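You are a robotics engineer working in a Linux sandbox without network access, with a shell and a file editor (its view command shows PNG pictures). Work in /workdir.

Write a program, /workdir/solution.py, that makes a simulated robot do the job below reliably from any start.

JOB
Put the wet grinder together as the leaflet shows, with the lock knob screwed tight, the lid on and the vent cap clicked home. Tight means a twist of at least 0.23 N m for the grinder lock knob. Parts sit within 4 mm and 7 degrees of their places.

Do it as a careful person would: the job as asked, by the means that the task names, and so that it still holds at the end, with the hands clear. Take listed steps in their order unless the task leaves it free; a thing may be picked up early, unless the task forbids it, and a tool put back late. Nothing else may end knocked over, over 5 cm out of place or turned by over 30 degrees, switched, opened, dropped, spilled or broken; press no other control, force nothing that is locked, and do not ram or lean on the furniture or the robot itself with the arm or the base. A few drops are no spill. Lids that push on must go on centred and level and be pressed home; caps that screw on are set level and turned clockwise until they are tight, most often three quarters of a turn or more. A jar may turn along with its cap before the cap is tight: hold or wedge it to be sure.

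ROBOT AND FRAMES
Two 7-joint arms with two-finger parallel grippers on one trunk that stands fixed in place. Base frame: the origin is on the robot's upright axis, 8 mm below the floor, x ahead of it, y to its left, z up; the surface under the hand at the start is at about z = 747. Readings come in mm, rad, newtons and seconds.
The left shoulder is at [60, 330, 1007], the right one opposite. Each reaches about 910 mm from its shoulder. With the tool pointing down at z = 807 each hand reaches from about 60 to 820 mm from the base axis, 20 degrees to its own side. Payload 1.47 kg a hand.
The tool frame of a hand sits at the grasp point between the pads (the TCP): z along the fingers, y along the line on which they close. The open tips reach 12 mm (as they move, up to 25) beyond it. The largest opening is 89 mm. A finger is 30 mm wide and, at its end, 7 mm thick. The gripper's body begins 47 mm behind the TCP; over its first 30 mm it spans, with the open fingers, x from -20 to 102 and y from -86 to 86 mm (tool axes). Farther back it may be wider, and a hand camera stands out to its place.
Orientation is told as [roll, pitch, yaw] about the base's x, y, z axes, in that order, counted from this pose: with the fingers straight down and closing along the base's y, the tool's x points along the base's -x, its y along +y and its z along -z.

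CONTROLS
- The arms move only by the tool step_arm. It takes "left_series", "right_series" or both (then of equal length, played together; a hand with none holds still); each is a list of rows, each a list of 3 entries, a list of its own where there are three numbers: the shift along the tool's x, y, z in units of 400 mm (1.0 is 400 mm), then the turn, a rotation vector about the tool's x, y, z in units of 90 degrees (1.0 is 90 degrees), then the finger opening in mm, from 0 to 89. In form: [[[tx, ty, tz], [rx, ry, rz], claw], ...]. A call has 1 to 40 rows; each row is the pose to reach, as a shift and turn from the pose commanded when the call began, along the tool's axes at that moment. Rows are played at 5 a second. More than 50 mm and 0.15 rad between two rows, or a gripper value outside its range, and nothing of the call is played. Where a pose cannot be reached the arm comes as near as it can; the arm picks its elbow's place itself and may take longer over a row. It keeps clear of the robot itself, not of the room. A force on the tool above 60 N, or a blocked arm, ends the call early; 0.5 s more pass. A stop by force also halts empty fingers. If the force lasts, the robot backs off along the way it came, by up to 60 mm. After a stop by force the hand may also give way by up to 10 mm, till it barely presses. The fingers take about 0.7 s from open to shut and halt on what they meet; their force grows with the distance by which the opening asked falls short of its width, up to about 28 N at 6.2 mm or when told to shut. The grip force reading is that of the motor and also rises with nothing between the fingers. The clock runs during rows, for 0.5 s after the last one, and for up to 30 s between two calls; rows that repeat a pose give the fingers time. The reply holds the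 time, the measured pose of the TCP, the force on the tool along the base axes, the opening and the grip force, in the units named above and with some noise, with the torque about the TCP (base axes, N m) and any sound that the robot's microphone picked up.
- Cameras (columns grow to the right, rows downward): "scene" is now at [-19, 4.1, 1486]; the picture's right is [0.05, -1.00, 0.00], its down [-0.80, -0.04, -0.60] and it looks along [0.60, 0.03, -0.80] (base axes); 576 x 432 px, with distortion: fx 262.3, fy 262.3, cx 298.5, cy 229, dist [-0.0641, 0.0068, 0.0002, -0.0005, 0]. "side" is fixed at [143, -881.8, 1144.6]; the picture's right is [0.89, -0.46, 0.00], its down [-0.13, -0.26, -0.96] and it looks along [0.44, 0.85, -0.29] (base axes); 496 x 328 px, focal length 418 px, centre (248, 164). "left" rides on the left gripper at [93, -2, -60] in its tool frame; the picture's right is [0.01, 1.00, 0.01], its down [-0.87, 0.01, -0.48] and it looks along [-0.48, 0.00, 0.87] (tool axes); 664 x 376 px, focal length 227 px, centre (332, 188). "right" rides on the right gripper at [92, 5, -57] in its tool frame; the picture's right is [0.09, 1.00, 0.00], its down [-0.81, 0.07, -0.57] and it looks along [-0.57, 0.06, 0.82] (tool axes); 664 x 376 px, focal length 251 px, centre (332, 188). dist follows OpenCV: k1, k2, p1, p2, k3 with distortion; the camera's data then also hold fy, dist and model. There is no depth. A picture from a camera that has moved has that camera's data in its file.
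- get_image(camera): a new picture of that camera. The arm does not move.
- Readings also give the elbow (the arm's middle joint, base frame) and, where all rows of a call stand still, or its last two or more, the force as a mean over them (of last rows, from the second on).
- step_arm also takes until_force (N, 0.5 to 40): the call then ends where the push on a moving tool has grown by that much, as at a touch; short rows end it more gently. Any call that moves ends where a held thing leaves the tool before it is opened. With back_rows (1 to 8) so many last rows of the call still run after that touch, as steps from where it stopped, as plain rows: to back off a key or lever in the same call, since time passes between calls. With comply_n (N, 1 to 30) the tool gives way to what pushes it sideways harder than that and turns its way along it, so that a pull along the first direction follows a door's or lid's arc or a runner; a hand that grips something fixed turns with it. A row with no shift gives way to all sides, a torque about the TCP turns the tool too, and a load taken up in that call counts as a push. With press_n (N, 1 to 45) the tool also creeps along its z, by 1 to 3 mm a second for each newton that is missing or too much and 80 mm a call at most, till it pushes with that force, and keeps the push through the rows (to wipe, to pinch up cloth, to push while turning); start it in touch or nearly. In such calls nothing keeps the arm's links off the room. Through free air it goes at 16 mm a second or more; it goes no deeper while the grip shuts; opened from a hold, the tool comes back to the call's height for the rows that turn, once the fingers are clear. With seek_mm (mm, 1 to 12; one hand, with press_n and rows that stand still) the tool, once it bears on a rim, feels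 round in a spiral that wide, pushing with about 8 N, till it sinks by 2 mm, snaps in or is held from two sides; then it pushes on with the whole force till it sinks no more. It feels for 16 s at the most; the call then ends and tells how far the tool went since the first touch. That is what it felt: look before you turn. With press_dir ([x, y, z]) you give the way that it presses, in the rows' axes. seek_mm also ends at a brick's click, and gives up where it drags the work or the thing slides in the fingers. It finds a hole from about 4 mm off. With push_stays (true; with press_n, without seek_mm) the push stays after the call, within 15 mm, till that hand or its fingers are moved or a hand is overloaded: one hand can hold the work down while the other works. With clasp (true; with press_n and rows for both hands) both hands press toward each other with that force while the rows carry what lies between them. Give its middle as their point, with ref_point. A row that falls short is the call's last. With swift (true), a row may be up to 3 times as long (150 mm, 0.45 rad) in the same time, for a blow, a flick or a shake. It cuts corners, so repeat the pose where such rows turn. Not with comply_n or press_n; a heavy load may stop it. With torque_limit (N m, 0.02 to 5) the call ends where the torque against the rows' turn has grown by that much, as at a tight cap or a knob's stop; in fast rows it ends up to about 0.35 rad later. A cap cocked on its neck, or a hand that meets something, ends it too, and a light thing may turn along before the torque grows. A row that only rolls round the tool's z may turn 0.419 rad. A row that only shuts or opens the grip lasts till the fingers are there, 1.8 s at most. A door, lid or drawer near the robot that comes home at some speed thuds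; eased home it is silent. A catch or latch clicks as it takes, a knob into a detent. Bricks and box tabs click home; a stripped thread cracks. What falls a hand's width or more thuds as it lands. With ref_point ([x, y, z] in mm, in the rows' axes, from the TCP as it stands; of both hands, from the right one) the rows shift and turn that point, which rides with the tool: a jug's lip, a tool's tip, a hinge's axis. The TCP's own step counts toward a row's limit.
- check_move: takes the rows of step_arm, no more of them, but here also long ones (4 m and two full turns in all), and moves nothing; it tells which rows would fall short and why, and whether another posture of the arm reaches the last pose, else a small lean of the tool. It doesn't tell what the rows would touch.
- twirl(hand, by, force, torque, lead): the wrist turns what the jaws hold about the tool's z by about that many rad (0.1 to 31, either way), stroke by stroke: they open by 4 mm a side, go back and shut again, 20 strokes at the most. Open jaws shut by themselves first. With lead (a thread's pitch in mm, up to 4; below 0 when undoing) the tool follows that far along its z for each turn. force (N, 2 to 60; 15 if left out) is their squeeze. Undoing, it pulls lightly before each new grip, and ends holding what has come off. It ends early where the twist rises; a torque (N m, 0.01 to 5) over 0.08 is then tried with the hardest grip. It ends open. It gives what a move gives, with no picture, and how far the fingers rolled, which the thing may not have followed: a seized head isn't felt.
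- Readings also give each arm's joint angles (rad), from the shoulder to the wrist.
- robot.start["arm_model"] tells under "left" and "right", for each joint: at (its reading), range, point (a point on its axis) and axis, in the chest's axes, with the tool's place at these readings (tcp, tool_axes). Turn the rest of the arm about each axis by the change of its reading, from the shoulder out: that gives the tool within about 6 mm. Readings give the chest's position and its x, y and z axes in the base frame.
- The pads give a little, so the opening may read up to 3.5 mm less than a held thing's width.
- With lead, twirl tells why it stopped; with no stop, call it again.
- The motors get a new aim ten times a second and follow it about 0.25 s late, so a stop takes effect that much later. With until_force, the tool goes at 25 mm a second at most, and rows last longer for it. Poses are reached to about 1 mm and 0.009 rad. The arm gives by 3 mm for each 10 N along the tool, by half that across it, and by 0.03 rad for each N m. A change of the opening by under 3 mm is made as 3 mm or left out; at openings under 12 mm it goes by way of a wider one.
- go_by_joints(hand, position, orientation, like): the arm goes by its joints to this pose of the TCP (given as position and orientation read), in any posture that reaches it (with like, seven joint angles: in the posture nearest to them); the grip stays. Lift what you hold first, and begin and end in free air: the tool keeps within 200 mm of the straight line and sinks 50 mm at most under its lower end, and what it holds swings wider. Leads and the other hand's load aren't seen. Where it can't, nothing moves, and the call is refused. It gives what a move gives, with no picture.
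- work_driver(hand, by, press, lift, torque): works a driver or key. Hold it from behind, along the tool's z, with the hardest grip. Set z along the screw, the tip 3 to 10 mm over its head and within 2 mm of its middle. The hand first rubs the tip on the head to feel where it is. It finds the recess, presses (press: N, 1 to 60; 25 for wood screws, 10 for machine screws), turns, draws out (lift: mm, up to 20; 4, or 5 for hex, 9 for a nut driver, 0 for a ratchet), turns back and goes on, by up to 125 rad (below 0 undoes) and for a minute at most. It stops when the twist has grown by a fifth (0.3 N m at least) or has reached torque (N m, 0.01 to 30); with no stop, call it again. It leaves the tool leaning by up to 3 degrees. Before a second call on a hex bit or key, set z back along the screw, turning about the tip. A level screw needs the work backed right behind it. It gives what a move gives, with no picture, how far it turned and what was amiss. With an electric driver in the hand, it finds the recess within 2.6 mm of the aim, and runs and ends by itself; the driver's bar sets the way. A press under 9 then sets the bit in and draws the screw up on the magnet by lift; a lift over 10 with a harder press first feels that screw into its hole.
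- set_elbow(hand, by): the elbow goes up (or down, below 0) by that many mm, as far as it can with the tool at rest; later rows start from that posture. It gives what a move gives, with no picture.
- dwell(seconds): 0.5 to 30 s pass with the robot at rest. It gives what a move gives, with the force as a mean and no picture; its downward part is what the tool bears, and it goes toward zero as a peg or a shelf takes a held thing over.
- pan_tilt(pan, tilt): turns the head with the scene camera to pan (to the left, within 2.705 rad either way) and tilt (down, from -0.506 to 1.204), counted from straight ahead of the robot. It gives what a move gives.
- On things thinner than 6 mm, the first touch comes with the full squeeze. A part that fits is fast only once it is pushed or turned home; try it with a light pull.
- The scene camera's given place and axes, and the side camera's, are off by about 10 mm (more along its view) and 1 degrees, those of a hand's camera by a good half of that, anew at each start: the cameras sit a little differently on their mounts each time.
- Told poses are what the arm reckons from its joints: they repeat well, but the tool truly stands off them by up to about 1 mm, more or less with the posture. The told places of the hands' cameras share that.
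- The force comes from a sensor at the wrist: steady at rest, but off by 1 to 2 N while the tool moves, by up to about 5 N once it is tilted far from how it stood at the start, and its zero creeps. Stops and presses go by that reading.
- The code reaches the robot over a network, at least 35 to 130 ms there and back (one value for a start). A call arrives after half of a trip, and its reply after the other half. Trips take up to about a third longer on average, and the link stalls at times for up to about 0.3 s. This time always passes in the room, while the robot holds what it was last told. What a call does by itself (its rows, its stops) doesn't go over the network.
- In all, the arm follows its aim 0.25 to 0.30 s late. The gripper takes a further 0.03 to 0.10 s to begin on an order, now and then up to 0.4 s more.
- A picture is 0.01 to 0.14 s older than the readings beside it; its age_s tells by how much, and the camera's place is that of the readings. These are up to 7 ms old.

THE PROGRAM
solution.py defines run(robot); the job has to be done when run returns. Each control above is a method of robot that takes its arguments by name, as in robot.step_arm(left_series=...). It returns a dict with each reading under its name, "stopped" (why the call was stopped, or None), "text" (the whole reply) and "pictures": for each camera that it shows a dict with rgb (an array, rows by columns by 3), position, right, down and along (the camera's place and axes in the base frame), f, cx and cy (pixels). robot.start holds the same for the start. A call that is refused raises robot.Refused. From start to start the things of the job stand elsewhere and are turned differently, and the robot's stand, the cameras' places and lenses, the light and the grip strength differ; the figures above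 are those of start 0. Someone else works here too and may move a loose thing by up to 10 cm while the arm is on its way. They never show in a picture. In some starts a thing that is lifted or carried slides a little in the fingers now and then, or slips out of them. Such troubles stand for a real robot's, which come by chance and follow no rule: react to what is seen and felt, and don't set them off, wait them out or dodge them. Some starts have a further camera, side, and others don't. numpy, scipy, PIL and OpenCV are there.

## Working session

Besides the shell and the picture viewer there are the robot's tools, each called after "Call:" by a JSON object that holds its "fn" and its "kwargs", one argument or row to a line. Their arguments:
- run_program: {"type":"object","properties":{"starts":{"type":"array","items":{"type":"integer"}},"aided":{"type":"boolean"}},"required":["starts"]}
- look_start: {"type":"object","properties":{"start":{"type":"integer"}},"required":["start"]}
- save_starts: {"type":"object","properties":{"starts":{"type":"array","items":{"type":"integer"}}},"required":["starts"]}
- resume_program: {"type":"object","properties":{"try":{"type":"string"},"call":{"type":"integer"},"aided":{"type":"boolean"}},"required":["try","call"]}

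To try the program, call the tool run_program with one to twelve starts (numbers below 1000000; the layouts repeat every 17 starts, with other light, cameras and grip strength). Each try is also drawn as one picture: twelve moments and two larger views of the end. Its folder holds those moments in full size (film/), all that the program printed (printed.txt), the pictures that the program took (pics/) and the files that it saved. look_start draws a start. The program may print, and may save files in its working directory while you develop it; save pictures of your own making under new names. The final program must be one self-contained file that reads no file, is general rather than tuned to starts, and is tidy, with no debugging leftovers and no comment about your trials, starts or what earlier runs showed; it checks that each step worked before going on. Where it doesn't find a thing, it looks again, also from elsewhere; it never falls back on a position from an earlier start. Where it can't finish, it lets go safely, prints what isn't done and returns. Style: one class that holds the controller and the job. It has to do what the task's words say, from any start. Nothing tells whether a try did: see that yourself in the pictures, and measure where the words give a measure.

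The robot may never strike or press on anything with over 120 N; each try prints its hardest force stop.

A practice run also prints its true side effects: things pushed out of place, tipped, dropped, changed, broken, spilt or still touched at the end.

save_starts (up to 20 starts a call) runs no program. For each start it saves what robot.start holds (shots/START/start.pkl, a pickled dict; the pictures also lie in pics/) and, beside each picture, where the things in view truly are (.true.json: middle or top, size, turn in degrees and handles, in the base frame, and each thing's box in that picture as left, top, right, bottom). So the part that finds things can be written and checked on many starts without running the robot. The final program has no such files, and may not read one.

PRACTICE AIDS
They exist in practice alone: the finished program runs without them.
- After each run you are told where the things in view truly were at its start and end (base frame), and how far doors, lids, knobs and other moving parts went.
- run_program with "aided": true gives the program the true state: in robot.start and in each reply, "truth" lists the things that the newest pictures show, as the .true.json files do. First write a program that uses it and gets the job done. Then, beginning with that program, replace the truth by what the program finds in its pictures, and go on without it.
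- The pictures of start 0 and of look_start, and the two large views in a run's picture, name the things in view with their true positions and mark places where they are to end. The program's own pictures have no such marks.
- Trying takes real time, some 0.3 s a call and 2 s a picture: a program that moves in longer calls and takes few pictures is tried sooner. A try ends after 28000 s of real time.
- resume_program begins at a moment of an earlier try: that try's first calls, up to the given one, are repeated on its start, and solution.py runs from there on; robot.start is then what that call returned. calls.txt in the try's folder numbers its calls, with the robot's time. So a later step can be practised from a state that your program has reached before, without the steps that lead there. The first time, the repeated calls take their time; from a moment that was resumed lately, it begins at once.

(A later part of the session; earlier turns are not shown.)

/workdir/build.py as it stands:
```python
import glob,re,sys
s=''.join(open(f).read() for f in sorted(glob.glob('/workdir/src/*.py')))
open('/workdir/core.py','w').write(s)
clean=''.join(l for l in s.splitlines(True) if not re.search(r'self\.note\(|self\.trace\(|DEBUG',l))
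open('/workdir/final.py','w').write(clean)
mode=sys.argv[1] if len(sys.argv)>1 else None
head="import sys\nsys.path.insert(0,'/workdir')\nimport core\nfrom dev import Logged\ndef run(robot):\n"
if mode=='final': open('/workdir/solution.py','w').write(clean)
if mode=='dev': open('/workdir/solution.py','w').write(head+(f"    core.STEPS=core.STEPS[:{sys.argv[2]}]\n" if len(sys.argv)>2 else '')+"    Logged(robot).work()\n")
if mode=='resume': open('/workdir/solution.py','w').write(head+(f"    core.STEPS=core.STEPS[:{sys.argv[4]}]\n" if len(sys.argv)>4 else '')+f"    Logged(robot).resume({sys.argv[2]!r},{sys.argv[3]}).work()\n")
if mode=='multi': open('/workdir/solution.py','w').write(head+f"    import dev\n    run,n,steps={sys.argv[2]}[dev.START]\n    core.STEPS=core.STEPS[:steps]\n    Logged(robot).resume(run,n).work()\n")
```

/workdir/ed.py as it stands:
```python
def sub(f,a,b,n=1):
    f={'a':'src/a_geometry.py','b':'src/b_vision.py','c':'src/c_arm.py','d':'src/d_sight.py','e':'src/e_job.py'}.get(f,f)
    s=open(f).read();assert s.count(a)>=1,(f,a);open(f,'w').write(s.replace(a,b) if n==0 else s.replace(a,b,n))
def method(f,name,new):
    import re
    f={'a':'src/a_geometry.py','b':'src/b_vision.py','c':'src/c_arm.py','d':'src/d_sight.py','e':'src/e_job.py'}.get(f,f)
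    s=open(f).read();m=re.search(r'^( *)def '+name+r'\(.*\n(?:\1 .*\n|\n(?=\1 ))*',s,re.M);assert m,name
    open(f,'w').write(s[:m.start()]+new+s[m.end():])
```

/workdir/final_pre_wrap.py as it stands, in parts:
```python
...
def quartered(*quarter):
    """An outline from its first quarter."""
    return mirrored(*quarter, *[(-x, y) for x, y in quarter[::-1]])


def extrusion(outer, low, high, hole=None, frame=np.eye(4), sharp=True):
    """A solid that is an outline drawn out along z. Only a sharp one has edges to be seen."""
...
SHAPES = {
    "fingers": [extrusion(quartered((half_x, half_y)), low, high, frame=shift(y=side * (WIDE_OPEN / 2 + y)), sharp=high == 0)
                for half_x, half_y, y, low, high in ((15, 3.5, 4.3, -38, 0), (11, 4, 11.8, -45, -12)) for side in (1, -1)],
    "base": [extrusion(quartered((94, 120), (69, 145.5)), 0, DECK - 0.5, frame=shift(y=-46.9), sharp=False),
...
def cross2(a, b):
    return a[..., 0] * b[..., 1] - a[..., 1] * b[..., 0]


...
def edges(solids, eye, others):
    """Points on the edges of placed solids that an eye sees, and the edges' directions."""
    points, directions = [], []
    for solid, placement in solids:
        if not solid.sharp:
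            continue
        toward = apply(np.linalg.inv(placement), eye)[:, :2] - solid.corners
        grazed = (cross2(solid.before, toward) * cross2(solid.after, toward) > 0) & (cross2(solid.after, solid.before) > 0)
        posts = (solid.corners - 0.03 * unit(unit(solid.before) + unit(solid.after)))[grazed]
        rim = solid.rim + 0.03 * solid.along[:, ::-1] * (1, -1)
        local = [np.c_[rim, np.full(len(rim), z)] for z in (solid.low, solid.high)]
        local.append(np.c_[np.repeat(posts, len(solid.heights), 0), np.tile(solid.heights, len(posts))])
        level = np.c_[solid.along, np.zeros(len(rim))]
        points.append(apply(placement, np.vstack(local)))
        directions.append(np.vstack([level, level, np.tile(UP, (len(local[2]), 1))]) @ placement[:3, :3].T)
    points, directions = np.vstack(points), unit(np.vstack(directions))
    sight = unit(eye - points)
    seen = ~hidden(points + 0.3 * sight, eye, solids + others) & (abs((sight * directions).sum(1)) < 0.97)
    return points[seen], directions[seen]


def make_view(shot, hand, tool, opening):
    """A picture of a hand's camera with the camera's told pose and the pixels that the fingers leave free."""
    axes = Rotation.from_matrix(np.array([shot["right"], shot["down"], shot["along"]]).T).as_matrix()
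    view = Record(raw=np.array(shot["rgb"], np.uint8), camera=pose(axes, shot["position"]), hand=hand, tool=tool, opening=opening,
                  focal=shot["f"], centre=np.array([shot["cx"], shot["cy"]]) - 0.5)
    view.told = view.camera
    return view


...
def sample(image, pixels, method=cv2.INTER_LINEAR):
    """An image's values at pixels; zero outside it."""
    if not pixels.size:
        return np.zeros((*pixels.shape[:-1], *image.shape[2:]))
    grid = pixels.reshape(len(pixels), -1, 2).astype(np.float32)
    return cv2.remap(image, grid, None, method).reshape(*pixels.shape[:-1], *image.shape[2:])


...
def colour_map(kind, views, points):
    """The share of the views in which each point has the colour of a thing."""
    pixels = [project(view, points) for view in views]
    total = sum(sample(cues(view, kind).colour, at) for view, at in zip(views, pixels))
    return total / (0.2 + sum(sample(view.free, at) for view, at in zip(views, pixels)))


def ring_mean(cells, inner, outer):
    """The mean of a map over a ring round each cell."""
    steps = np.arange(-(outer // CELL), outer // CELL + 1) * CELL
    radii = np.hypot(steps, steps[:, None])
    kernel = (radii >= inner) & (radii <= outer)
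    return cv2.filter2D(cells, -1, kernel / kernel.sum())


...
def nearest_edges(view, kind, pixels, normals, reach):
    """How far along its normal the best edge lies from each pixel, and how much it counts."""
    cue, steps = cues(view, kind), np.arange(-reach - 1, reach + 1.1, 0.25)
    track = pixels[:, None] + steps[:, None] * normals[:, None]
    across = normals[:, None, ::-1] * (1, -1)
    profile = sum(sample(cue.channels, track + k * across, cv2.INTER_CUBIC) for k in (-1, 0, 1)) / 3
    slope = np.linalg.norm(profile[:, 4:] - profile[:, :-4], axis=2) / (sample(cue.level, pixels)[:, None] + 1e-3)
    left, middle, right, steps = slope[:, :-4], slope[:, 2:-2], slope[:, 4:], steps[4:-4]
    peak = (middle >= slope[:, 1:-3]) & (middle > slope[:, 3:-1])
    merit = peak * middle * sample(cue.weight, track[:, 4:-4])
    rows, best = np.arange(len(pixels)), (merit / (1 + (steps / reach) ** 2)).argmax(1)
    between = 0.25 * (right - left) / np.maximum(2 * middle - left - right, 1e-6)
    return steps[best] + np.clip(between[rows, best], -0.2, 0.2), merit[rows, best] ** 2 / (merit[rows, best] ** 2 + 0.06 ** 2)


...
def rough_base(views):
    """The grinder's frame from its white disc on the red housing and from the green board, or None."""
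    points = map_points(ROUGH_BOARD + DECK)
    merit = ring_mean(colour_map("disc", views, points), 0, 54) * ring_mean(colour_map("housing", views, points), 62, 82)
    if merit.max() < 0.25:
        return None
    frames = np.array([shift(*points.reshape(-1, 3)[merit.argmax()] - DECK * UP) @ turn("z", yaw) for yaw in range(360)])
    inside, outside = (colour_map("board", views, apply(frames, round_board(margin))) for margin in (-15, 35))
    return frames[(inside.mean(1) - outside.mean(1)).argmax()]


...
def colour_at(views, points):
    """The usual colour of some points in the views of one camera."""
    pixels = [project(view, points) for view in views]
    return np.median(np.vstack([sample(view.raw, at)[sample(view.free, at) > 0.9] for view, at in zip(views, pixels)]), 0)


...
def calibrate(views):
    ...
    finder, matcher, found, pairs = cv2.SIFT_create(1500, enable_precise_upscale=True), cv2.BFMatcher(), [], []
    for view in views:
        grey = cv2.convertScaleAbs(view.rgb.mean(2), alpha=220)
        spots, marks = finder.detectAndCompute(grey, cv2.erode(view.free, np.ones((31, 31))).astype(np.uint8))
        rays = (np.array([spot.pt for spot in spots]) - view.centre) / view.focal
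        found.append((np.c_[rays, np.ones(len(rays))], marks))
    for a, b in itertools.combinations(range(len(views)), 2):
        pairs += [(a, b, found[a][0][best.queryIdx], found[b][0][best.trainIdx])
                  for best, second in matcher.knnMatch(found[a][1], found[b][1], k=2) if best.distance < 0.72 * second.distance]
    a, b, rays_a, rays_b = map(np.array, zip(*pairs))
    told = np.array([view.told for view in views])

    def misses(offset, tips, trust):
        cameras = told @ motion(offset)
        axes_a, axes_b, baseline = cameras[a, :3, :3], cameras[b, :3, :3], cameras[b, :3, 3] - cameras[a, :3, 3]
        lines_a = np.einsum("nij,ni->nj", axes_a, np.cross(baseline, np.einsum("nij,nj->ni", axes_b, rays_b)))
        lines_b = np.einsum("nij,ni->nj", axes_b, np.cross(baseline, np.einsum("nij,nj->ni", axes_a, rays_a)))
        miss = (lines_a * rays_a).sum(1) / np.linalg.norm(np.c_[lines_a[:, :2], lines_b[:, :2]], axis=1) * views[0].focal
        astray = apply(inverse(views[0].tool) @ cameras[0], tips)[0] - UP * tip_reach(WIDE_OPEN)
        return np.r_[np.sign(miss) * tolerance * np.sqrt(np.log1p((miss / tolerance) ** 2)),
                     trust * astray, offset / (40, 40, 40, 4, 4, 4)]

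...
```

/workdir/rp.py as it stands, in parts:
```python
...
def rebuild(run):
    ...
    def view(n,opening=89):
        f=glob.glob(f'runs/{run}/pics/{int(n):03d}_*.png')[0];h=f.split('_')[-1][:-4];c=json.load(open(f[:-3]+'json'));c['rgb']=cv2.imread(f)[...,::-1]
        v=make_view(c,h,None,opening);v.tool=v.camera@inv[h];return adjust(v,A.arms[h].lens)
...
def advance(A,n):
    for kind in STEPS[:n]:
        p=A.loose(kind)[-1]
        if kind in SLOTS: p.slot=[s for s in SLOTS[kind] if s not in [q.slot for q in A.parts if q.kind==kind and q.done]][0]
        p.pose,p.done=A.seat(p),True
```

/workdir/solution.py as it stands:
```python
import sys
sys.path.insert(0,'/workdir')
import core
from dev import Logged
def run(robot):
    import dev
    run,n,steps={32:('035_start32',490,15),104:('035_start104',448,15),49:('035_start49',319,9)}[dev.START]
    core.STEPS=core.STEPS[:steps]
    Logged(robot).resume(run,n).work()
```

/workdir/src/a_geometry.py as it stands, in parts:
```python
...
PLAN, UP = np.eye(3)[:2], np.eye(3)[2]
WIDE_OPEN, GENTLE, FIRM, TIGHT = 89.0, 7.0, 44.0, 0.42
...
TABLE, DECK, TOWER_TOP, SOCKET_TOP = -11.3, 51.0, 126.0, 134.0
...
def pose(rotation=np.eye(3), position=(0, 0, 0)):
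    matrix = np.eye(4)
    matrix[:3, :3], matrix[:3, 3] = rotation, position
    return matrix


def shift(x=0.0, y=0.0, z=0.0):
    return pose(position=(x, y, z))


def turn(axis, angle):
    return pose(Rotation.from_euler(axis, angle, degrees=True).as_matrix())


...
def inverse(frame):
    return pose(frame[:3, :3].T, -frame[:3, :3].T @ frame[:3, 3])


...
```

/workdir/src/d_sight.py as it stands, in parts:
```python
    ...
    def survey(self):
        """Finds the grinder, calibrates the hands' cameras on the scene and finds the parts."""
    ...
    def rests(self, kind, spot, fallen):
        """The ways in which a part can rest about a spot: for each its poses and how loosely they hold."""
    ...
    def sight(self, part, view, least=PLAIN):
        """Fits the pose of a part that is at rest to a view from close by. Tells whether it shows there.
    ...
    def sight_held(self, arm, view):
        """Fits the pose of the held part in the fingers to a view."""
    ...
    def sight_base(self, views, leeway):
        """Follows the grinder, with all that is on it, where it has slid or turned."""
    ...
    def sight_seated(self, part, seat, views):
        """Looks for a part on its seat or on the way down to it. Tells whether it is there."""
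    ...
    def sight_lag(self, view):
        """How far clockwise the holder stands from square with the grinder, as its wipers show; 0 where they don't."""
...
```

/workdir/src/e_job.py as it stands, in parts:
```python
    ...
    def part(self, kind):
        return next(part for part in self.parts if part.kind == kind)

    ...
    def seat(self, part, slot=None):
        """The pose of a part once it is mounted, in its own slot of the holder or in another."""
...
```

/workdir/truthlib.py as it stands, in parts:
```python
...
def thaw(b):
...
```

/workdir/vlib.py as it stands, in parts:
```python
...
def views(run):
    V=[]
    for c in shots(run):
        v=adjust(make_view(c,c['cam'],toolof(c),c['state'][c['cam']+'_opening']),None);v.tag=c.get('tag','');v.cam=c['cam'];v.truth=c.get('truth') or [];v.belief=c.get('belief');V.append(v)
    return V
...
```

```bash
cd /workdir && python - <<'E'
from ed import *
sub('b','''    "fingers": [extrusion(quartered((half_x, half_y)), low, high, frame=shift(y=side * (WIDE_OPEN / 2 + y)), sharp=high == 0)
                for half_x, half_y, y, low, high in ((15, 3.5, 4.3, -38, 0), (11, 4, 11.8, -45, -12)) for side in (1, -1)],''',
'''    "fingers": [extrusion(quartered(half), low, high, frame=shift(y=side * (WIDE_OPEN / 2 + y)), sharp=high == 0)
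                for half, y, low, high in (((15, 3.5), 4.3, -38, 0), ((11, 4), 11.8, -45, -12)) for side in (1, -1)],''')
sub('b','''        grazed = (cross2(solid.before, toward) * cross2(solid.after, toward) > 0) & (cross2(solid.after, solid.before) > 0)''',
'''        convex = cross2(solid.after, solid.before) > 0
        grazed = convex & (cross2(solid.before, toward) * cross2(solid.after, toward) > 0)''')
sub('b','''    view = Record(raw=np.array(shot["rgb"], np.uint8), camera=pose(axes, shot["position"]), hand=hand, tool=tool, opening=opening,
                  focal=shot["f"], centre=np.array([shot["cx"], shot["cy"]]) - 0.5)
    view.told = view.camera
    return view
''','''    camera = pose(axes, shot["position"])
    return Record(raw=np.array(shot["rgb"], np.uint8), camera=camera, told=camera, hand=hand, tool=tool,
                  opening=opening, focal=shot["f"], centre=np.array([shot["cx"], shot["cy"]]) - 0.5)
''')
sub('b','''    return steps[best] + np.clip(between[rows, best], -0.2, 0.2), merit[rows, best] ** 2 / (merit[rows, best] ** 2 + 0.06 ** 2)''',
'''    power = merit[rows, best] ** 2
    return steps[best] + np.clip(between[rows, best], -0.2, 0.2), power / (power + 0.06 ** 2)''')
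sub('b','''    merit = ring_mean(colour_map("disc", views, points), 0, 54) * ring_mean(colour_map("housing", views, points), 62, 82)''',
'''    disc, housing = colour_map("disc", views, points), colour_map("housing", views, points)
    merit = ring_mean(disc, 0, 54) * ring_mean(housing, 62, 82)''')
sub('b','''    frames = np.array([shift(*points.reshape(-1, 3)[merit.argmax()] - DECK * UP) @ turn("z", yaw) for yaw in range(360)])''',
'''    origin = points.reshape(-1, 3)[merit.argmax()] - DECK * UP
    frames = np.array([shift(*origin) @ turn("z", yaw) for yaw in range(360)])''')
sub('b','''    return np.median(np.vstack([sample(view.raw, at)[sample(view.free, at) > 0.9] for view, at in zip(views, pixels)]), 0)''',
'''    colours = [sample(view.raw, at)[sample(view.free, at) > 0.9] for view, at in zip(views, pixels)]
    return np.median(np.vstack(colours), 0)''')
sub('b','''                  for best, second in matcher.knnMatch(found[a][1], found[b][1], k=2) if best.distance < 0.72 * second.distance]''',
'''                  for best, second in matcher.knnMatch(found[a][1], found[b][1], k=2)
                  if best.distance < 0.72 * second.distance]''')
sub('b','''        miss = (lines_a * rays_a).sum(1) / np.linalg.norm(np.c_[lines_a[:, :2], lines_b[:, :2]], axis=1) * views[0].focal''',
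'''        spread = np.linalg.norm(np.c_[lines_a[:, :2], lines_b[:, :2]], axis=1)
        miss = (lines_a * rays_a).sum(1) / spread * views[0].focal''')
E
python build.py final && awk 'length>120' solution.py; grep -nE "DEBUG|trace|self\.note|dev drop|open\(" solution.py; python -m pyflakes solution.py 2>&1 | head; wc -l solution.py
python - <<'E'
import re,ast
s=open('/workdir/solution.py').read()
t=ast.parse(s)
names=[n.name for n in ast.walk(t) if isinstance(n,(ast.FunctionDef,ast.ClassDef))]+[x.id for n in t.body if isinstance(n,ast.Assign) for x in ast.walk(n.targets[0]) if isinstance(x,ast.Name)]
print([n for n in names if len(re.findall(r'\b'+n+r'\b',s))<2])
E
sed -n 1,30p fake.py | cut -c1-160
```

```text
python3.13: No module named pyflakes
1817 solution.py
['run', '__init__']
# kinematic stand-in for the robot: checks the planning on real and random layouts.  fake.py real | seed0 n
import sys,copy,glob,io,contextlib,time,traceback
from t20 import *
import core
def track(arm,j,goal):
    j=j.copy()
    for _ in range(12):
        f,p,a=forward(arm,j[None]);e=np.r_[(goal[:3,3]-f[0,:3,3])/300,Rotation.from_matrix(goal[:3,:3]@f[0,:3,:3].T).as_rotvec()]
        if np.linalg.norm(e)<.001: break
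        J=np.c_[np.cross(a[0],f[0,:3,3]-p[0])/300,a[0]].T
        j=np.clip(j+J.T@np.linalg.solve(J@J.T+.001*np.eye(6),e),arm.limits[:,0]+.05,arm.limits[:,1]-.05)
    return j,np.linalg.norm(e)<.01
class Fake(Off):
    def __init__(s,belief):
        super().__init__(R);s.base,s.scale,s.parts,s.arms=thaw(belief);s.out=[];s.info=[]
        for a in s.arms.values(): s.put(a,a.rest,postures(a,a.rest)[0][0]);a.aim=a.rest
    def put(s,a,T,j):
        s.state[a.name+'_position']=T[:3,3];s.state[a.name+'_orientation']=Rotation.from_matrix(T[:3,:3]@np.diag([-1.,1,-1])).as_euler('xyz');s.state[a.name+'_j
    def follow(s,a,poses,**k):
        j=s.reading(a,'joint angles');s.snapped=True
        for P,Q in zip([a.aim,*poses],poses):
            assert distance(P,Q)<=50 and Rotation.from_matrix(P[:3,:3].T@Q[:3,:3]).magnitude()<.15 and len(poses)<=40
            j,ok=track(a,j,Q)
            if not ok: s.out.append('REACH:'+s.kind+':'+[f.name for f in traceback.extract_stack() if f.name not in('glide','nudge','follow')][-1]);a.aim=P;retu
            s.put(a,Q,j)
        a.aim=poses[-1];s.state[a.name+'_opening']=a.width if a.held else a.claw;return True
    def call(s,control,hand,position,orientation,like):
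        a=s.arms[hand];j=np.array(like)
        if j[5]<-.2 or abs(j-s.reading(a,'joint angles')).max()>3: raise Setback('refused')
        s.put(a,pose(Rotation.from_euler('xyz',orientation).as_matrix()@np.diag([-1.,1,-1]),position),j);return {'stopped':None}
```

```bash
cd /workdir && (OMP_NUM_THREADS=1 timeout 560 python fake.py real 0 > /tmp/f0.txt 2>&1 & OMP_NUM_THREADS=1 timeout 560 python fake.py real 1 > /tmp/f1.txt 2>&1; wait); tail -n 5 /tmp/f0.txt /tmp/f1.txt | cut -c1-200; cat rp.py | head -40
```

```text
==> /tmp/f0.txt <==
0 [660.   6.] ok [] 0 seaL60 couL45+36 druL40 busL40+21 holL40 stoL0 stoR0 wipL5 wipL15 keeR30 sprR28 colR25 knoL25 stroke135 venR10 lidR30
1 of 1

==> /tmp/f1.txt <==
1 [751. -19.] ok [] 0 seaR60 couL40+48 druL40 busL40+28 holL40 stoR5/12+30 stoR14/18+30 wipR15 PIVOT wipR35+31 keeR35 sprR25 colR25 knoR28 stroke45 venR15 lidR30
1 of 1
# offline rebuild of the belief from an unaided run's pictures
import json,glob,cv2,os
from t20 import *
import core
def rebuild(run):
    start=int(run.split('start')[1]);S=pickle.load(open(f'shots/{start}/start.pkl','rb'))
    class Rb: pass
    Rb.start=S;A=Off(Rb)
    inv={h:inverse(make_view(S['pictures'][h],h,A.tool(h),89).camera)@A.tool(h) for h in HANDS}
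    def view(n,opening=89):
        f=glob.glob(f'runs/{run}/pics/{int(n):03d}_*.png')[0];h=f.split('_')[-1][:-4];c=json.load(open(f[:-3]+'json'));c['rgb']=cv2.imread(f)[...,::-1]
        v=make_view(c,h,None,opening);v.tool=v.camera@inv[h];return adjust(v,A.arms[h].lens)
    cache=f'runs/{run}/survey.pkl'
    if os.path.exists(cache): A.base,A.scale,A.parts,A.arms=thaw(open(cache,'rb').read());return A,view
    nums=iter(sorted(int(os.path.basename(f)[:3]) for f in glob.glob(f'runs/{run}/pics/*.png') if '000_' not in f))
    A.picture=lambda arm:view(next(nums));A.swing=A.travel=lambda *a:None;A.viewpoint=lambda *a:None
    A.survey();open(cache,'wb').write(pickle.dumps((A.base,A.scale,A.parts,A.arms)))
    del A.picture,A.swing,A.travel,A.viewpoint
    return A,view
def advance(A,n):
    for kind in STEPS[:n]:
        p=A.loose(kind)[-1]
        if kind in SLOTS: p.slot=[s for s in SLOTS[kind] if s not in [q.slot for q in A.parts if q.kind==kind and q.done]][0]
        p.pose,p.done=A.seat(p),True
```

```bash
cd /workdir && ls shots | tr '\n' ' '; ls runs/033_*/survey.pkl; cat > t58.py <<'E'
from rp import *
run='033_start100'
c=f'runs/{run}/survey.pkl'
old=thaw(open(c,'rb').read())
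os.rename(c,c+'.old')
A,view=rebuild(run)
print(np.abs(A.base-old[0]).max(),A.scale-old[1])
for p,q in zip(A.parts,old[2]): print(p.kind,round(np.abs(p.pose-q.pose).max(),3),end='; ')
# exercise the other tidied paths
v=view(sorted(int(os.path.basename(f)[:3]) for f in glob.glob(f'runs/{run}/pics/*.png') if '000_' not in f)[13])
p=A.part('seal');print(A.sight(p,v),A.sight_seated(p,A.seat(p),[v]));A.sight_base([v],4)
a=A.arms[v.hand]
for k in ('seal','coupling'):
    a.held=A.part(k);a.hold=inverse(v.tool)@a.held.pose;A.sight_held(a,v)
a.held=None
print(len(A.rests('wiper',p.pose[:3,3],True)))
advance(A,9);w=A.part('wiper');print(A.sight_seated(w,A.seat(w),[v]),A.sight_lag(v))
E
OMP_NUM_THREADS=1 timeout 560 python t58.py 2>&1 | tail -8 | cut -c1-400
```

```text
0 1 10 100 11 12 13 14 15 16 17 18 2 3 34 35 4 5 51 52 6 7 8 9 runs/033_start100/survey.pkl
0.0 0.0
drum 0.0; wiper 0.0; wiper 0.0; keeper 0.0; bush 0.0; seal 0.0; lid 0.0; holder 0.0; stone 0.0; stone 0.0; coupling 0.0; vent 0.0; knob 0.0; collar 0.0; spring 0.0; True False
19
False 0
```

```bash
cd /workdir && cp solution.py final_v2.py && cmp solution.py final.py
```

```text
(no output)
```

Call:
{"fn": "run_program", "kwargs": {
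  "starts": [112,113,114,115,116,117,118,119,120,121,122,123]
}}

```text
start 112: the program ran to its end; ended at 1087 s after 679 calls; force stops 0; side effects: none; picture: runs/039_start112/film.png
truly, at the start (base frame, mm): blue shaft seal middle [302.0, 205.0, 762.0], turned -155.0 degrees; black drive coupling middle [368.0, -168.0, 765.0], turned -25.0 degrees; steel grinder drum middle [571.0, 429.0, 804.0], turned 91.0 degrees; red thrust bush middle [320.0, 284.0, 762.0], turned -28.0 degrees; white stone holder middle [427.0, 360.0, 785.0], turned -83.0 degrees; roller stone middle [415.0, 229.0, 788.0], turned 3.0 degrees; blue batter wiper middle [431.0, 39.0, 790.0], turned -177.0 degrees; roller stone middle [418.0, 134.0, 789.0], turned 7.0 degrees; blue batter wiper middle [436.0, 2.0, 789.0], turned -178.0 degrees; yellow keeper disc middle [463.0, -108.0, 761.0], turned -167.0 degrees; pressure spring middle [435.0, -258.0, 767.0], turned 164.0 degrees; brass spring collar middle [376.0, -88.0, 761.0], turned -15.0 degrees; clear grinder lid middle [625.0, -256.0, 779.0], turned -149.0 degrees; grinder lock knob middle [553.0, -131.0, 769.0], turned 133.0 degrees; white vent cap middle [375.0, 449.0, 764.0], turned 54.0 degrees; green work board middle [505.0, 92.0, 757.0], turned -87.0 degrees
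truly, at the end (base frame, mm): blue shaft seal middle [588.0, 136.0, 816.0], turned 3.0 degrees; black drive coupling middle [587.0, 135.0, 831.0], turned -73.0 degrees; steel grinder drum middle [588.0, 135.0, 888.0], turned -119.0 degrees; red thrust bush middle [587.0, 136.0, 865.0], turned -28.0 degrees; white stone holder middle [588.0, 135.0, 900.0], turned 92.0 degrees; roller stone middle [587.0, 184.0, 892.0], turned 2.0 degrees; blue batter wiper middle [639.0, 136.0, 895.0], turned 2.0 degrees; roller stone middle [590.0, 87.0, 892.0], turned -180.0 degrees; blue batter wiper middle [537.0, 133.0, 896.0], turned -178.0 degrees; yellow keeper disc middle [588.0, 135.0, 934.0], turned -166.0 degrees; pressure spring middle [589.0, 136.0, 950.0], turned 105.0 degrees; brass spring collar middle [588.0, 135.0, 966.0], turned 63.0 degrees; clear grinder lid middle [589.0, 136.0, 951.0], turned -140.0 degrees; grinder lock knob middle [588.0, 136.0, 984.0], turned 32.0 degrees; white vent cap middle [595.0, -17.0, 900.0], turned 104.0 degrees; green checked napkin middle [598.0, -508.0, 762.0], its own corners [[708.0, -527.0, 745.0], [683.0, -428.0, 745.0], [507.0, -503.0, 745.0], [621.0, -622.0, 747.0]], 29% lying open
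The grinder is put together.

start 113: the program ran to its end; ended at 1098 s after 668 calls; force stops 0; side effects: none; picture: runs/039_start113/film.png
truly, at the start (base frame, mm): blue shaft seal middle [395.0, 284.0, 752.0], turned 13.0 degrees; black drive coupling middle [384.0, 158.0, 755.0], turned 57.0 degrees; steel grinder drum middle [631.0, 385.0, 793.0], turned 174.0 degrees; red thrust bush middle [353.0, 75.0, 752.0], turned -115.0 degrees; white stone holder middle [474.0, 289.0, 774.0], turned -128.0 degrees; roller stone middle [462.0, 161.0, 777.0], turned 2.0 degrees; blue batter wiper middle [471.0, -2.0, 778.0], turned 179.0 degrees; roller stone middle [466.0, 60.0, 778.0], turned -173.0 degrees; blue batter wiper middle [477.0, -69.0, 779.0], turned -178.0 degrees; yellow keeper disc middle [352.0, -278.0, 749.0], turned 21.0 degrees; pressure spring middle [469.0, -153.0, 757.0], turned -87.0 degrees; brass spring collar middle [415.0, -155.0, 752.0], turned -109.0 degrees; clear grinder lid middle [670.0, -310.0, 768.0], turned -43.0 degrees; grinder lock knob middle [493.0, -185.0, 759.0], turned 103.0 degrees; white vent cap middle [433.0, -345.0, 754.0], turned -3.0 degrees; green work board middle [547.0, 28.0, 747.0], turned -88.0 degrees
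truly, at the end (base frame, mm): blue shaft seal middle [628.0, 70.0, 804.0], turned 151.0 degrees; black drive coupling middle [627.0, 69.0, 818.0], turned -103.0 degrees; steel grinder drum middle [628.0, 70.0, 873.0], turned -27.0 degrees; red thrust bush middle [628.0, 70.0, 851.0], turned 6.0 degrees; white stone holder middle [628.0, 69.0, 884.0], turned -88.0 degrees; roller stone middle [630.0, 22.0, 877.0], turned 3.0 degrees; blue batter wiper middle [677.0, 70.0, 880.0], turned 2.0 degrees; roller stone middle [627.0, 116.0, 877.0], turned -178.0 degrees; blue batter wiper middle [579.0, 67.0, 880.0], turned -178.0 degrees; yellow keeper disc middle [628.0, 69.0, 917.0], turned 157.0 degrees; pressure spring middle [628.0, 71.0, 933.0], turned 172.0 degrees; brass spring collar middle [628.0, 70.0, 948.0], turned 177.0 degrees; clear grinder lid middle [628.0, 70.0, 934.0], turned -51.0 degrees; grinder lock knob middle [628.0, 70.0, 966.0], turned 166.0 degrees; white vent cap middle [633.0, -78.0, 885.0], turned 89.0 degrees
The grinder is put together.

start 114: the program ran to its end; ended at 1501 s after 908 calls; force stops 0; side effects: none; picture: runs/039_start114/film.png
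truly, at the start (base frame, mm): blue shaft seal middle [443.0, 231.0, 748.0], turned -118.0 degrees; black drive coupling middle [298.0, 352.0, 751.0], turned -101.0 degrees; steel grinder drum middle [593.0, 277.0, 790.0], turned 21.0 degrees; red thrust bush middle [416.0, 438.0, 736.0], turned -11.0 degrees; white stone holder middle [299.0, 53.0, 770.0], turned -4.0 degrees; roller stone middle [407.0, 145.0, 774.0], turned 6.0 degrees; blue batter wiper middle [433.0, -40.0, 775.0], turned -174.0 degrees; roller stone middle [417.0, 53.0, 774.0], turned -174.0 degrees; blue batter wiper middle [438.0, -88.0, 775.0], turned -174.0 degrees; yellow keeper disc middle [374.0, -170.0, 748.0], turned -95.0 degrees; pressure spring middle [346.0, -255.0, 753.0], turned 135.0 degrees; brass spring collar middle [369.0, -326.0, 748.0], turned 11.0 degrees; clear grinder lid middle [630.0, -351.0, 765.0], turned -123.0 degrees; grinder lock knob middle [445.0, -401.0, 743.0], turned 163.0 degrees; white vent cap middle [472.0, -260.0, 750.0], turned -101.0 degrees; wet grinder base middle [586.0, 15.0, 855.0], turned -84.0 degrees
truly, at the end (base frame, mm): black drive coupling middle [582.0, 63.0, 816.0], turned -128.0 degrees; steel grinder drum middle [582.0, 62.0, 872.0], turned 21.0 degrees; red thrust bush middle [583.0, 62.0, 849.0], turned 165.0 degrees; white stone holder middle [582.0, 62.0, 883.0], turned -85.0 degrees; roller stone middle [589.0, 15.0, 875.0], turned 10.0 degrees; blue batter wiper middle [632.0, 67.0, 879.0], turned 5.0 degrees; roller stone middle [578.0, 110.0, 876.0], turned -175.0 degrees; blue batter wiper middle [533.0, 58.0, 879.0], turned -175.0 degrees; yellow keeper disc middle [583.0, 63.0, 917.0], turned 138.0 degrees;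 pressure spring middle [583.0, 63.0, 933.0], turned -87.0 degrees; brass spring collar middle [583.0, 63.0, 948.0], turned -145.0 degrees; clear grinder lid middle [582.0, 62.0, 934.0], turned -39.0 degrees; grinder lock knob middle [582.0, 63.0, 966.0], turned -12.0 degrees; white vent cap middle [597.0, -87.0, 884.0], turned -48.0 degrees
Trying again: the bush slipped out of the fingers.
Trying again: the collar slipped out of the fingers.
Trying again: there is no hold on the collar.
Trying again: the fingers met something at the collar.
Trying again: the fingers met something at the collar.
Trying again: no hand gets at the collar.
Trying again: the collar is not where it was.
The grinder is put together.

start 115: the simulator could not run this start; take another

start 116: the program ran to its end; ended at 1211 s after 697 calls; force stops 0; side effects: none; picture: runs/039_start116/film.png
truly, at the start (base frame, mm): blue shaft seal middle [294.0, 254.0, 766.0], turned 0.0 degrees; black drive coupling middle [396.0, 449.0, 764.0], turned -27.0 degrees; steel grinder drum middle [571.0, 365.0, 809.0], turned -147.0 degrees; red thrust bush middle [406.0, 370.0, 766.0], turned -6.0 degrees; white stone holder middle [315.0, 141.0, 789.0], turned 63.0 degrees; roller stone middle [415.0, 187.0, 793.0], turned 8.0 degrees; blue batter wiper middle [427.0, 16.0, 793.0], turned -164.0 degrees; roller stone middle [425.0, 87.0, 793.0], turned -175.0 degrees; blue batter wiper middle [426.0, -73.0, 793.0], turned -175.0 degrees; yellow keeper disc middle [456.0, -207.0, 766.0], turned 157.0 degrees; pressure spring middle [474.0, -308.0, 771.0], turned -59.0 degrees; brass spring collar middle [437.0, -391.0, 754.0], turned 150.0 degrees; clear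 grinder lid middle [625.0, -246.0, 783.0], turned -61.0 degrees; grinder lock knob middle [357.0, -278.0, 773.0], turned 104.0 degrees; white vent cap middle [382.0, -190.0, 768.0], turned 131.0 degrees; wet grinder base middle [595.0, 46.0, 875.0], turned -85.0 degrees
truly, at the end (base frame, mm): black drive coupling middle [592.0, 95.0, 835.0], turned 111.0 degrees; steel grinder drum middle [591.0, 96.0, 892.0], turned 5.0 degrees; red thrust bush middle [591.0, 96.0, 869.0], turned 119.0 degrees; white stone holder middle [592.0, 95.0, 903.0], turned -85.0 degrees; roller stone middle [596.0, 47.0, 896.0], turned -175.0 degrees; blue batter wiper middle [642.0, 99.0, 899.0], turned 5.0 degrees; roller stone middle [588.0, 143.0, 896.0], turned -175.0 degrees; blue batter wiper middle [541.0, 90.0, 899.0], turned -175.0 degrees; yellow keeper disc middle [591.0, 96.0, 937.0], turned 71.0 degrees; pressure spring middle [592.0, 97.0, 953.0], turned -113.0 degrees; brass spring collar middle [591.0, 96.0, 969.0], turned 109.0 degrees; clear grinder lid middle [591.0, 98.0, 954.0], turned -69.0 degrees; grinder lock knob middle [591.0, 95.0, 988.0], turned -40.0 degrees; white vent cap middle [605.0, -56.0, 904.0], turned -149.0 degrees; green checked napkin middle [628.0, -548.0, 767.0], its own corners [[739.0, -562.0, 749.0], [710.0, -465.0, 749.0], [537.0, -547.0, 749.0], [656.0, -661.0, 752.0]], 29% lying open
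Trying again: the collar is not where it was.
The grinder is put together.

start 117: the program ran to its end; ended at 1900 s after 1020 calls; force stops 0; side effects: none; picture: runs/039_start117/film.png
truly, at the start (base frame, mm): blue shaft seal middle [521.0, 341.0, 750.0], turned 158.0 degrees; black drive coupling middle [511.0, 200.0, 752.0], turned 130.0 degrees; steel grinder drum middle [772.0, 288.0, 790.0], turned 80.0 degrees; red thrust bush middle [453.0, 145.0, 750.0], turned -162.0 degrees; white stone holder middle [447.0, 62.0, 771.0], turned 152.0 degrees; roller stone middle [561.0, 112.0, 775.0], turned -7.0 degrees; blue batter wiper middle [539.0, -83.0, 776.0], turned 180.0 degrees; roller stone middle [549.0, 22.0, 775.0], turned 173.0 degrees; blue batter wiper middle [538.0, -143.0, 776.0], turned 159.0 degrees; yellow keeper disc middle [409.0, -323.0, 749.0], turned -6.0 degrees; pressure spring middle [686.0, -248.0, 754.0], turned 11.0 degrees; brass spring collar middle [639.0, -221.0, 749.0], turned 89.0 degrees; clear grinder lid middle [653.0, -410.0, 766.0], turned -108.0 degrees; grinder lock knob middle [491.0, -287.0, 756.0], turned -162.0 degrees; white vent cap middle [486.0, -195.0, 751.0], turned -79.0 degrees; wet grinder base middle [702.0, -52.0, 854.0], turned -97.0 degrees
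truly, at the end (base frame, mm): blue shaft seal middle [708.0, -5.0, 802.0], turned -66.0 degrees; black drive coupling middle [708.0, -4.0, 816.0], turned -53.0 degrees; steel grinder drum middle [708.0, -5.0, 871.0], turned 23.0 degrees; red thrust bush middle [709.0, -4.0, 849.0], turned -48.0 degrees; white stone holder middle [708.0, -5.0, 882.0], turned 84.0 degrees; roller stone middle [704.0, -51.0, 874.0], turned -6.0 degrees; blue batter wiper middle [757.0, -11.0, 878.0], turned -6.0 degrees; roller stone middle [714.0, 40.0, 874.0], turned 173.0 degrees; blue batter wiper middle [660.0, 1.0, 878.0], turned 174.0 degrees; yellow keeper disc middle [708.0, -4.0, 915.0], turned -122.0 degrees; pressure spring middle [709.0, -4.0, 930.0], turned -54.0 degrees; brass spring collar middle [639.0, -221.0, 749.0], turned 89.0 degrees; clear grinder lid middle [653.0, -410.0, 766.0], turned -108.0 degrees; grinder lock knob middle [491.0, -287.0, 756.0], turned -162.0 degrees; white vent cap middle [474.0, -200.0, 751.0], turned -82.0 degrees
Trying again: the wiper is not where it was.
Trying again: there is no hold on the wiper.
Trying again: the fingers met something at the wiper.
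Trying again: the wiper is not where it was.
Trying again: there is no hold on the collar.
Trying again: there is no hold on the collar.
Trying again: there is no hold on the collar.
Trying again: no hand gets at the collar.
Trying again: there is no hold on the collar.
Trying again: there is no hold on the collar.
Trying again: no hand gets at the collar.
Trying again: there is no hold on the collar.
Trying again: there is no hold on the collar.
Trying again: no hand gets at the collar.
Trying again: there is no hold on the collar.
Trying again: the collar is not where it was.
Trying again: the collar is not where it was.
Trying again: there is no hold on the collar.
Stopped: the collar could not be put on. Not done: collar, knob, vent, lid.

start 118: the program ran to its end; ended at 1278 s after 795 calls; force stops 0; side effects: none; picture: runs/039_start118/film.png
truly, at the start (base frame, mm): blue shaft seal middle [549.0, 237.0, 758.0], turned -29.0 degrees; black drive coupling middle [385.0, 394.0, 757.0], turned 163.0 degrees; steel grinder drum middle [669.0, 294.0, 799.0], turned 45.0 degrees; red thrust bush middle [406.0, 279.0, 758.0], turned -42.0 degrees; white stone holder middle [576.0, 475.0, 768.0], turned 90.0 degrees; roller stone middle [498.0, 189.0, 784.0], turned -3.0 degrees; blue batter wiper middle [484.0, -4.0, 784.0], turned 179.0 degrees; roller stone middle [490.0, 105.0, 784.0], turned 175.0 degrees; blue batter wiper middle [484.0, -36.0, 785.0], turned 175.0 degrees; yellow keeper disc middle [492.0, -112.0, 757.0], turned -155.0 degrees; pressure spring middle [609.0, -145.0, 763.0], turned -102.0 degrees; brass spring collar middle [373.0, -186.0, 757.0], turned -26.0 degrees; clear grinder lid middle [608.0,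 -316.0, 774.0], turned -38.0 degrees; grinder lock knob middle [451.0, -188.0, 764.0], turned 83.0 degrees; white vent cap middle [410.0, -282.0, 760.0], turned 154.0 degrees; green work board middle [567.0, 53.0, 753.0], turned -95.0 degrees
truly, at the end (base frame, mm): blue shaft seal middle [653.0, 85.0, 810.0], turned 175.0 degrees; black drive coupling middle [654.0, 84.0, 825.0], turned 146.0 degrees; steel grinder drum middle [654.0, 85.0, 881.0], turned 55.0 degrees; red thrust bush middle [654.0, 85.0, 858.0], turned -17.0 degrees; white stone holder middle [654.0, 84.0, 892.0], turned 83.0 degrees; roller stone middle [660.0, 130.0, 884.0], turned -8.0 degrees; blue batter wiper middle [604.0, 90.0, 888.0], turned 173.0 degrees; roller stone middle [646.0, 38.0, 884.0], turned -11.0 degrees; blue batter wiper middle [703.0, 77.0, 888.0], turned -7.0 degrees; yellow keeper disc middle [654.0, 85.0, 925.0], turned 113.0 degrees; pressure spring middle [655.0, 85.0, 941.0], turned -162.0 degrees; brass spring collar middle [654.0, 85.0, 957.0], turned -103.0 degrees; clear grinder lid middle [656.0, 85.0, 942.0], turned 63.0 degrees; grinder lock knob middle [654.0, 85.0, 974.0], turned 119.0 degrees; white vent cap middle [640.0, -64.0, 892.0], turned 84.0 degrees; green checked napkin middle [573.0, -554.0, 759.0], its own corners [[680.0, -589.0, 741.0], [669.0, -488.0, 741.0], [484.0, -537.0, 741.0], [580.0, -671.0, 744.0]], 29% lying open
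Trying again: the seal is not where it was.
The grinder is put together.

start 119: the program crashed; ended at 17 s after 11 calls; force stops 0; side effects: none; picture: runs/039_start119/film.png
truly, at the start (base frame, mm): blue shaft seal middle [533.0, 343.0, 764.0], turned 130.0 degrees; black drive coupling middle [377.0, 147.0, 764.0], turned -71.0 degrees; steel grinder drum middle [698.0, 341.0, 805.0], turned 119.0 degrees; red thrust bush middle [440.0, 281.0, 764.0], turned 101.0 degrees; white stone holder middle [529.0, 211.0, 786.0], turned 165.0 degrees; roller stone middle [503.0, 106.0, 790.0], turned -1.0 degrees; blue batter wiper middle [508.0, -55.0, 790.0], turned -178.0 degrees; roller stone middle [501.0, 16.0, 790.0], turned 179.0 degrees; blue batter wiper middle [505.0, -122.0, 791.0], turned 179.0 degrees; yellow keeper disc middle [422.0, -343.0, 764.0], turned -62.0 degrees; pressure spring middle [470.0, -336.0, 769.0], turned -67.0 degrees; brass spring collar middle [535.0, -434.0, 753.0], turned -107.0 degrees; clear grinder lid middle [663.0, -310.0, 780.0], turned 108.0 degrees; grinder lock knob middle [358.0, -165.0, 763.0], turned -27.0 degrees; white vent cap middle [437.0, -273.0, 766.0], turned 66.0 degrees; green work board middle [579.0, -30.0, 760.0], turned -91.0 degrees
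truly, at the end (base frame, mm): blue shaft seal middle [533.0, 343.0, 764.0], turned 130.0 degrees; black drive coupling middle [377.0, 147.0, 764.0], turned -71.0 degrees; steel grinder drum middle [698.0, 341.0, 805.0], turned 119.0 degrees; red thrust bush middle [440.0, 281.0, 764.0], turned 101.0 degrees; white stone holder middle [529.0, 211.0, 786.0], turned 165.0 degrees; roller stone middle [503.0, 106.0, 790.0], turned -1.0 degrees; blue batter wiper middle [508.0, -55.0, 790.0], turned -178.0 degrees; roller stone middle [501.0, 16.0, 790.0], turned 179.0 degrees; blue batter wiper middle [505.0, -122.0, 791.0], turned 179.0 degrees; yellow keeper disc middle [422.0, -343.0, 764.0], turned -62.0 degrees; pressure spring middle [470.0, -336.0, 769.0], turned -67.0 degrees; brass spring collar middle [535.0, -434.0, 753.0], turned -107.0 degrees; clear grinder lid middle [663.0, -310.0, 780.0], turned 108.0 degrees; grinder lock knob middle [358.0, -165.0, 763.0], turned -27.0 degrees; white vent cap middle [437.0, -273.0, 766.0], turned 66.0 degrees
Stopped: the grinder's base is not to be seen. Not done: seal, coupling, drum, bush, holder, stone, stone, wiper, wiper, keeper, spring, collar, knob, vent, lid.
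Traceback (most recent call last):
  File "solution.py", line 1817, in run
    Assembler(robot).work()
    ~~~~~~~~~~~~~~~~~~~~~^^
  File "solution.py", line 1809, in work
    self.back_off()
    ~~~~~~~~~~~~~^^
  File "solution.py", line 1755, in back_off
    self.rise(arm)
    ~~~~~~~~~^^^^^
  File "solution.py", line 1011, in rise
    room = self.clearance(tools, arm.claw, self.solids(), self.load(arm))
                                           ~~~~~~~~~~~^^
  File "solution.py", line 883, in solids
    found = [prism(self.place(x, y), a * size, b * size, self.level(top), corner * size)
                   ~~~~~~~~~~^^^^^^
  File "solution.py", line 860, in place
    return self.base @ shift(x * self.scale, y * self.scale, z * self.scale)
           ~~~~~~~~~~^~~~~~~~~~~~~~~~~~~~~~~~~~~~~~~~~~~~~~~~~~~~~~~~~~~~~~~
ValueError: matmul: Input operand 0 does not have enough dimensions (has 0, gufunc core with signature (n?,k),(k,m?)->(n?,m?) requires 1)

start 120: the simulator could not run this start; take another

start 121: the program ran to its end; ended at 1243 s after 714 calls; force stops 0; side effects: none; picture: runs/039_start121/film.png
truly, at the start (base frame, mm): blue shaft seal middle [444.0, 394.0, 752.0], turned 59.0 degrees; black drive coupling middle [335.0, 175.0, 754.0], turned 63.0 degrees; steel grinder drum middle [623.0, 357.0, 792.0], turned -165.0 degrees; red thrust bush middle [301.0, 280.0, 740.0], turned -51.0 degrees; white stone holder middle [443.0, 318.0, 773.0], turned 145.0 degrees; roller stone middle [449.0, 158.0, 777.0], turned 4.0 degrees; blue batter wiper middle [467.0, -22.0, 778.0], turned -176.0 degrees; roller stone middle [455.0, 68.0, 777.0], turned -176.0 degrees; blue batter wiper middle [454.0, -49.0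, 777.0], turned -178.0 degrees; yellow keeper disc middle [453.0, -290.0, 751.0], turned 123.0 degrees; pressure spring middle [634.0, -192.0, 756.0], turned -134.0 degrees; brass spring collar middle [359.0, -212.0, 751.0], turned 150.0 degrees; clear grinder lid middle [634.0, -366.0, 765.0], turned -123.0 degrees; grinder lock knob middle [347.0, -276.0, 748.0], turned 170.0 degrees; white vent cap middle [453.0, -122.0, 753.0], turned -96.0 degrees; green work board middle [537.0, 29.0, 747.0], turned -86.0 degrees
truly, at the end (base frame, mm): black drive coupling middle [615.0, 70.0, 817.0], turned -132.0 degrees; steel grinder drum middle [615.0, 72.0, 871.0], turned -27.0 degrees; red thrust bush middle [615.0, 72.0, 849.0], turned -126.0 degrees; white stone holder middle [614.0, 71.0, 882.0], turned -89.0 degrees; roller stone middle [615.0, 24.0, 875.0], turned -179.0 degrees; blue batter wiper middle [663.0, 72.0, 878.0], turned 1.0 degrees; roller stone middle [613.0, 117.0, 875.0], turned -177.0 degrees; blue batter wiper middle [566.0, 70.0, 878.0], turned -179.0 degrees; yellow keeper disc middle [614.0, 72.0, 914.0], turned 22.0 degrees; pressure spring middle [614.0, 72.0, 930.0], turned -163.0 degrees; brass spring collar middle [615.0, 72.0, 945.0], turned 61.0 degrees; clear grinder lid middle [615.0, 71.0, 931.0], turned -20.0 degrees; grinder lock knob middle [614.0, 71.0, 963.0], turned 170.0 degrees; white vent cap middle [623.0, -74.0, 883.0], turned -137.0 degrees
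The grinder is put together.

start 122: the program ran to its end; ended at 1247 s after 761 calls; force stops 0; side effects: none; picture: runs/039_start122/film.png
truly, at the start (base frame, mm): blue shaft seal middle [425.0, 163.0, 749.0], turned 14.0 degrees; black drive coupling middle [364.0, 333.0, 747.0], turned 163.0 degrees; steel grinder drum middle [709.0, 354.0, 790.0], turned -149.0 degrees; red thrust bush middle [359.0, 173.0, 743.0], turned -179.0 degrees; white stone holder middle [380.0, 108.0, 771.0], turned -56.0 degrees; roller stone middle [497.0, 147.0, 774.0], turned -1.0 degrees; blue batter wiper middle [499.0, -23.0, 775.0], turned 174.0 degrees; roller stone middle [495.0, 56.0, 774.0], turned 178.0 degrees; blue batter wiper middle [497.0, -84.0, 776.0], turned 178.0 degrees; yellow keeper disc middle [490.0, -169.0, 748.0], turned 115.0 degrees; pressure spring middle [409.0, -201.0, 754.0], turned -87.0 degrees; brass spring collar middle [526.0, -356.0, 748.0], turned -98.0 degrees; clear grinder lid middle [676.0, -257.0, 765.0], turned -175.0 degrees; grinder lock knob middle [499.0, -311.0, 755.0], turned -152.0 degrees; white vent cap middle [411.0, -104.0, 751.0], turned 89.0 degrees; wet grinder base middle [654.0, -3.0, 854.0], turned -92.0 degrees
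truly, at the end (base frame, mm): blue shaft seal middle [657.0, 45.0, 801.0], turned -29.0 degrees; black drive coupling middle [657.0, 45.0, 815.0], turned 134.0 degrees; steel grinder drum middle [657.0, 45.0, 870.0], turned -163.0 degrees; red thrust bush middle [656.0, 45.0, 848.0], turned -92.0 degrees; white stone holder middle [657.0, 45.0, 882.0], turned -93.0 degrees; roller stone middle [659.0, 91.0, 874.0], turned 178.0 degrees; blue batter wiper middle [706.0, 42.0, 878.0], turned -3.0 degrees; roller stone middle [655.0, -2.0, 874.0], turned -1.0 degrees; blue batter wiper middle [608.0, 47.0, 878.0], turned 177.0 degrees; yellow keeper disc middle [656.0, 45.0, 914.0], turned 6.0 degrees; pressure spring middle [657.0, 44.0, 930.0], turned -178.0 degrees; brass spring collar middle [657.0, 45.0, 946.0], turned 4.0 degrees; clear grinder lid middle [657.0, 45.0, 931.0], turned -117.0 degrees; grinder lock knob middle [657.0, 45.0, 963.0], turned -125.0 degrees; white vent cap middle [652.0, -103.0, 882.0], turned 40.0 degrees
Trying again: the wiper sits askew in the fingers.
The grinder is put together.

start 123: the program ran to its end; ended at 1268 s after 727 calls; force stops 0; side effects: none; picture: runs/039_start123/film.png
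truly, at the start (base frame, mm): blue shaft seal middle [401.0, 243.0, 748.0], turned 163.0 degrees; black drive coupling middle [373.0, 361.0, 740.0], turned -125.0 degrees; steel grinder drum middle [594.0, 335.0, 788.0], turned -173.0 degrees; red thrust bush middle [290.0, 321.0, 737.0], turned -176.0 degrees; white stone holder middle [321.0, 233.0, 770.0], turned -12.0 degrees; roller stone middle [450.0, 102.0, 773.0], turned 5.0 degrees; blue batter wiper middle [462.0, -62.0, 774.0], turned -165.0 degrees; roller stone middle [458.0, 12.0, 773.0], turned -175.0 degrees; blue batter wiper middle [473.0, -109.0, 774.0], turned -167.0 degrees; yellow keeper disc middle [510.0, -277.0, 748.0], turned 172.0 degrees; pressure spring middle [402.0, -348.0, 753.0], turned -123.0 degrees; brass spring collar middle [408.0, -414.0, 748.0], turned -87.0 degrees; clear grinder lid middle [681.0, -276.0, 764.0], turned -5.0 degrees; grinder lock knob middle [391.0, -180.0, 755.0], turned 3.0 degrees; white vent cap middle [551.0, -387.0, 750.0], turned -172.0 degrees; wet grinder base middle [621.0, -27.0, 852.0], turned -85.0 degrees
truly, at the end (base frame, mm): blue shaft seal middle [618.0, 20.0, 800.0], turned 158.0 degrees; black drive coupling middle [618.0, 19.0, 814.0], turned -130.0 degrees; steel grinder drum middle [618.0, 20.0, 868.0], turned -39.0 degrees; red thrust bush middle [618.0, 20.0, 846.0], turned 56.0 degrees; white stone holder middle [618.0, 19.0, 879.0], turned -83.0 degrees; roller stone middle [624.0, -26.0, 872.0], turned 8.0 degrees; blue batter wiper middle [666.0, 25.0, 875.0], turned 7.0 degrees; roller stone middle [613.0, 65.0, 872.0], turned -175.0 degrees; blue batter wiper middle [570.0, 14.0, 875.0], turned -173.0 degrees;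 yellow keeper disc middle [618.0, 20.0, 912.0], turned -71.0 degrees; pressure spring middle [618.0, 20.0, 927.0], turned 170.0 degrees; brass spring collar middle [618.0, 20.0, 943.0], turned 52.0 degrees; clear grinder lid middle [618.0, 20.0, 928.0], turned -9.0 degrees; grinder lock knob middle [618.0, 20.0, 960.0], turned -81.0 degrees; white vent cap middle [631.0, -126.0, 880.0], turned -150.0 degrees
Trying again: the keeper slipped out of the fingers.
The grinder is put together.
```

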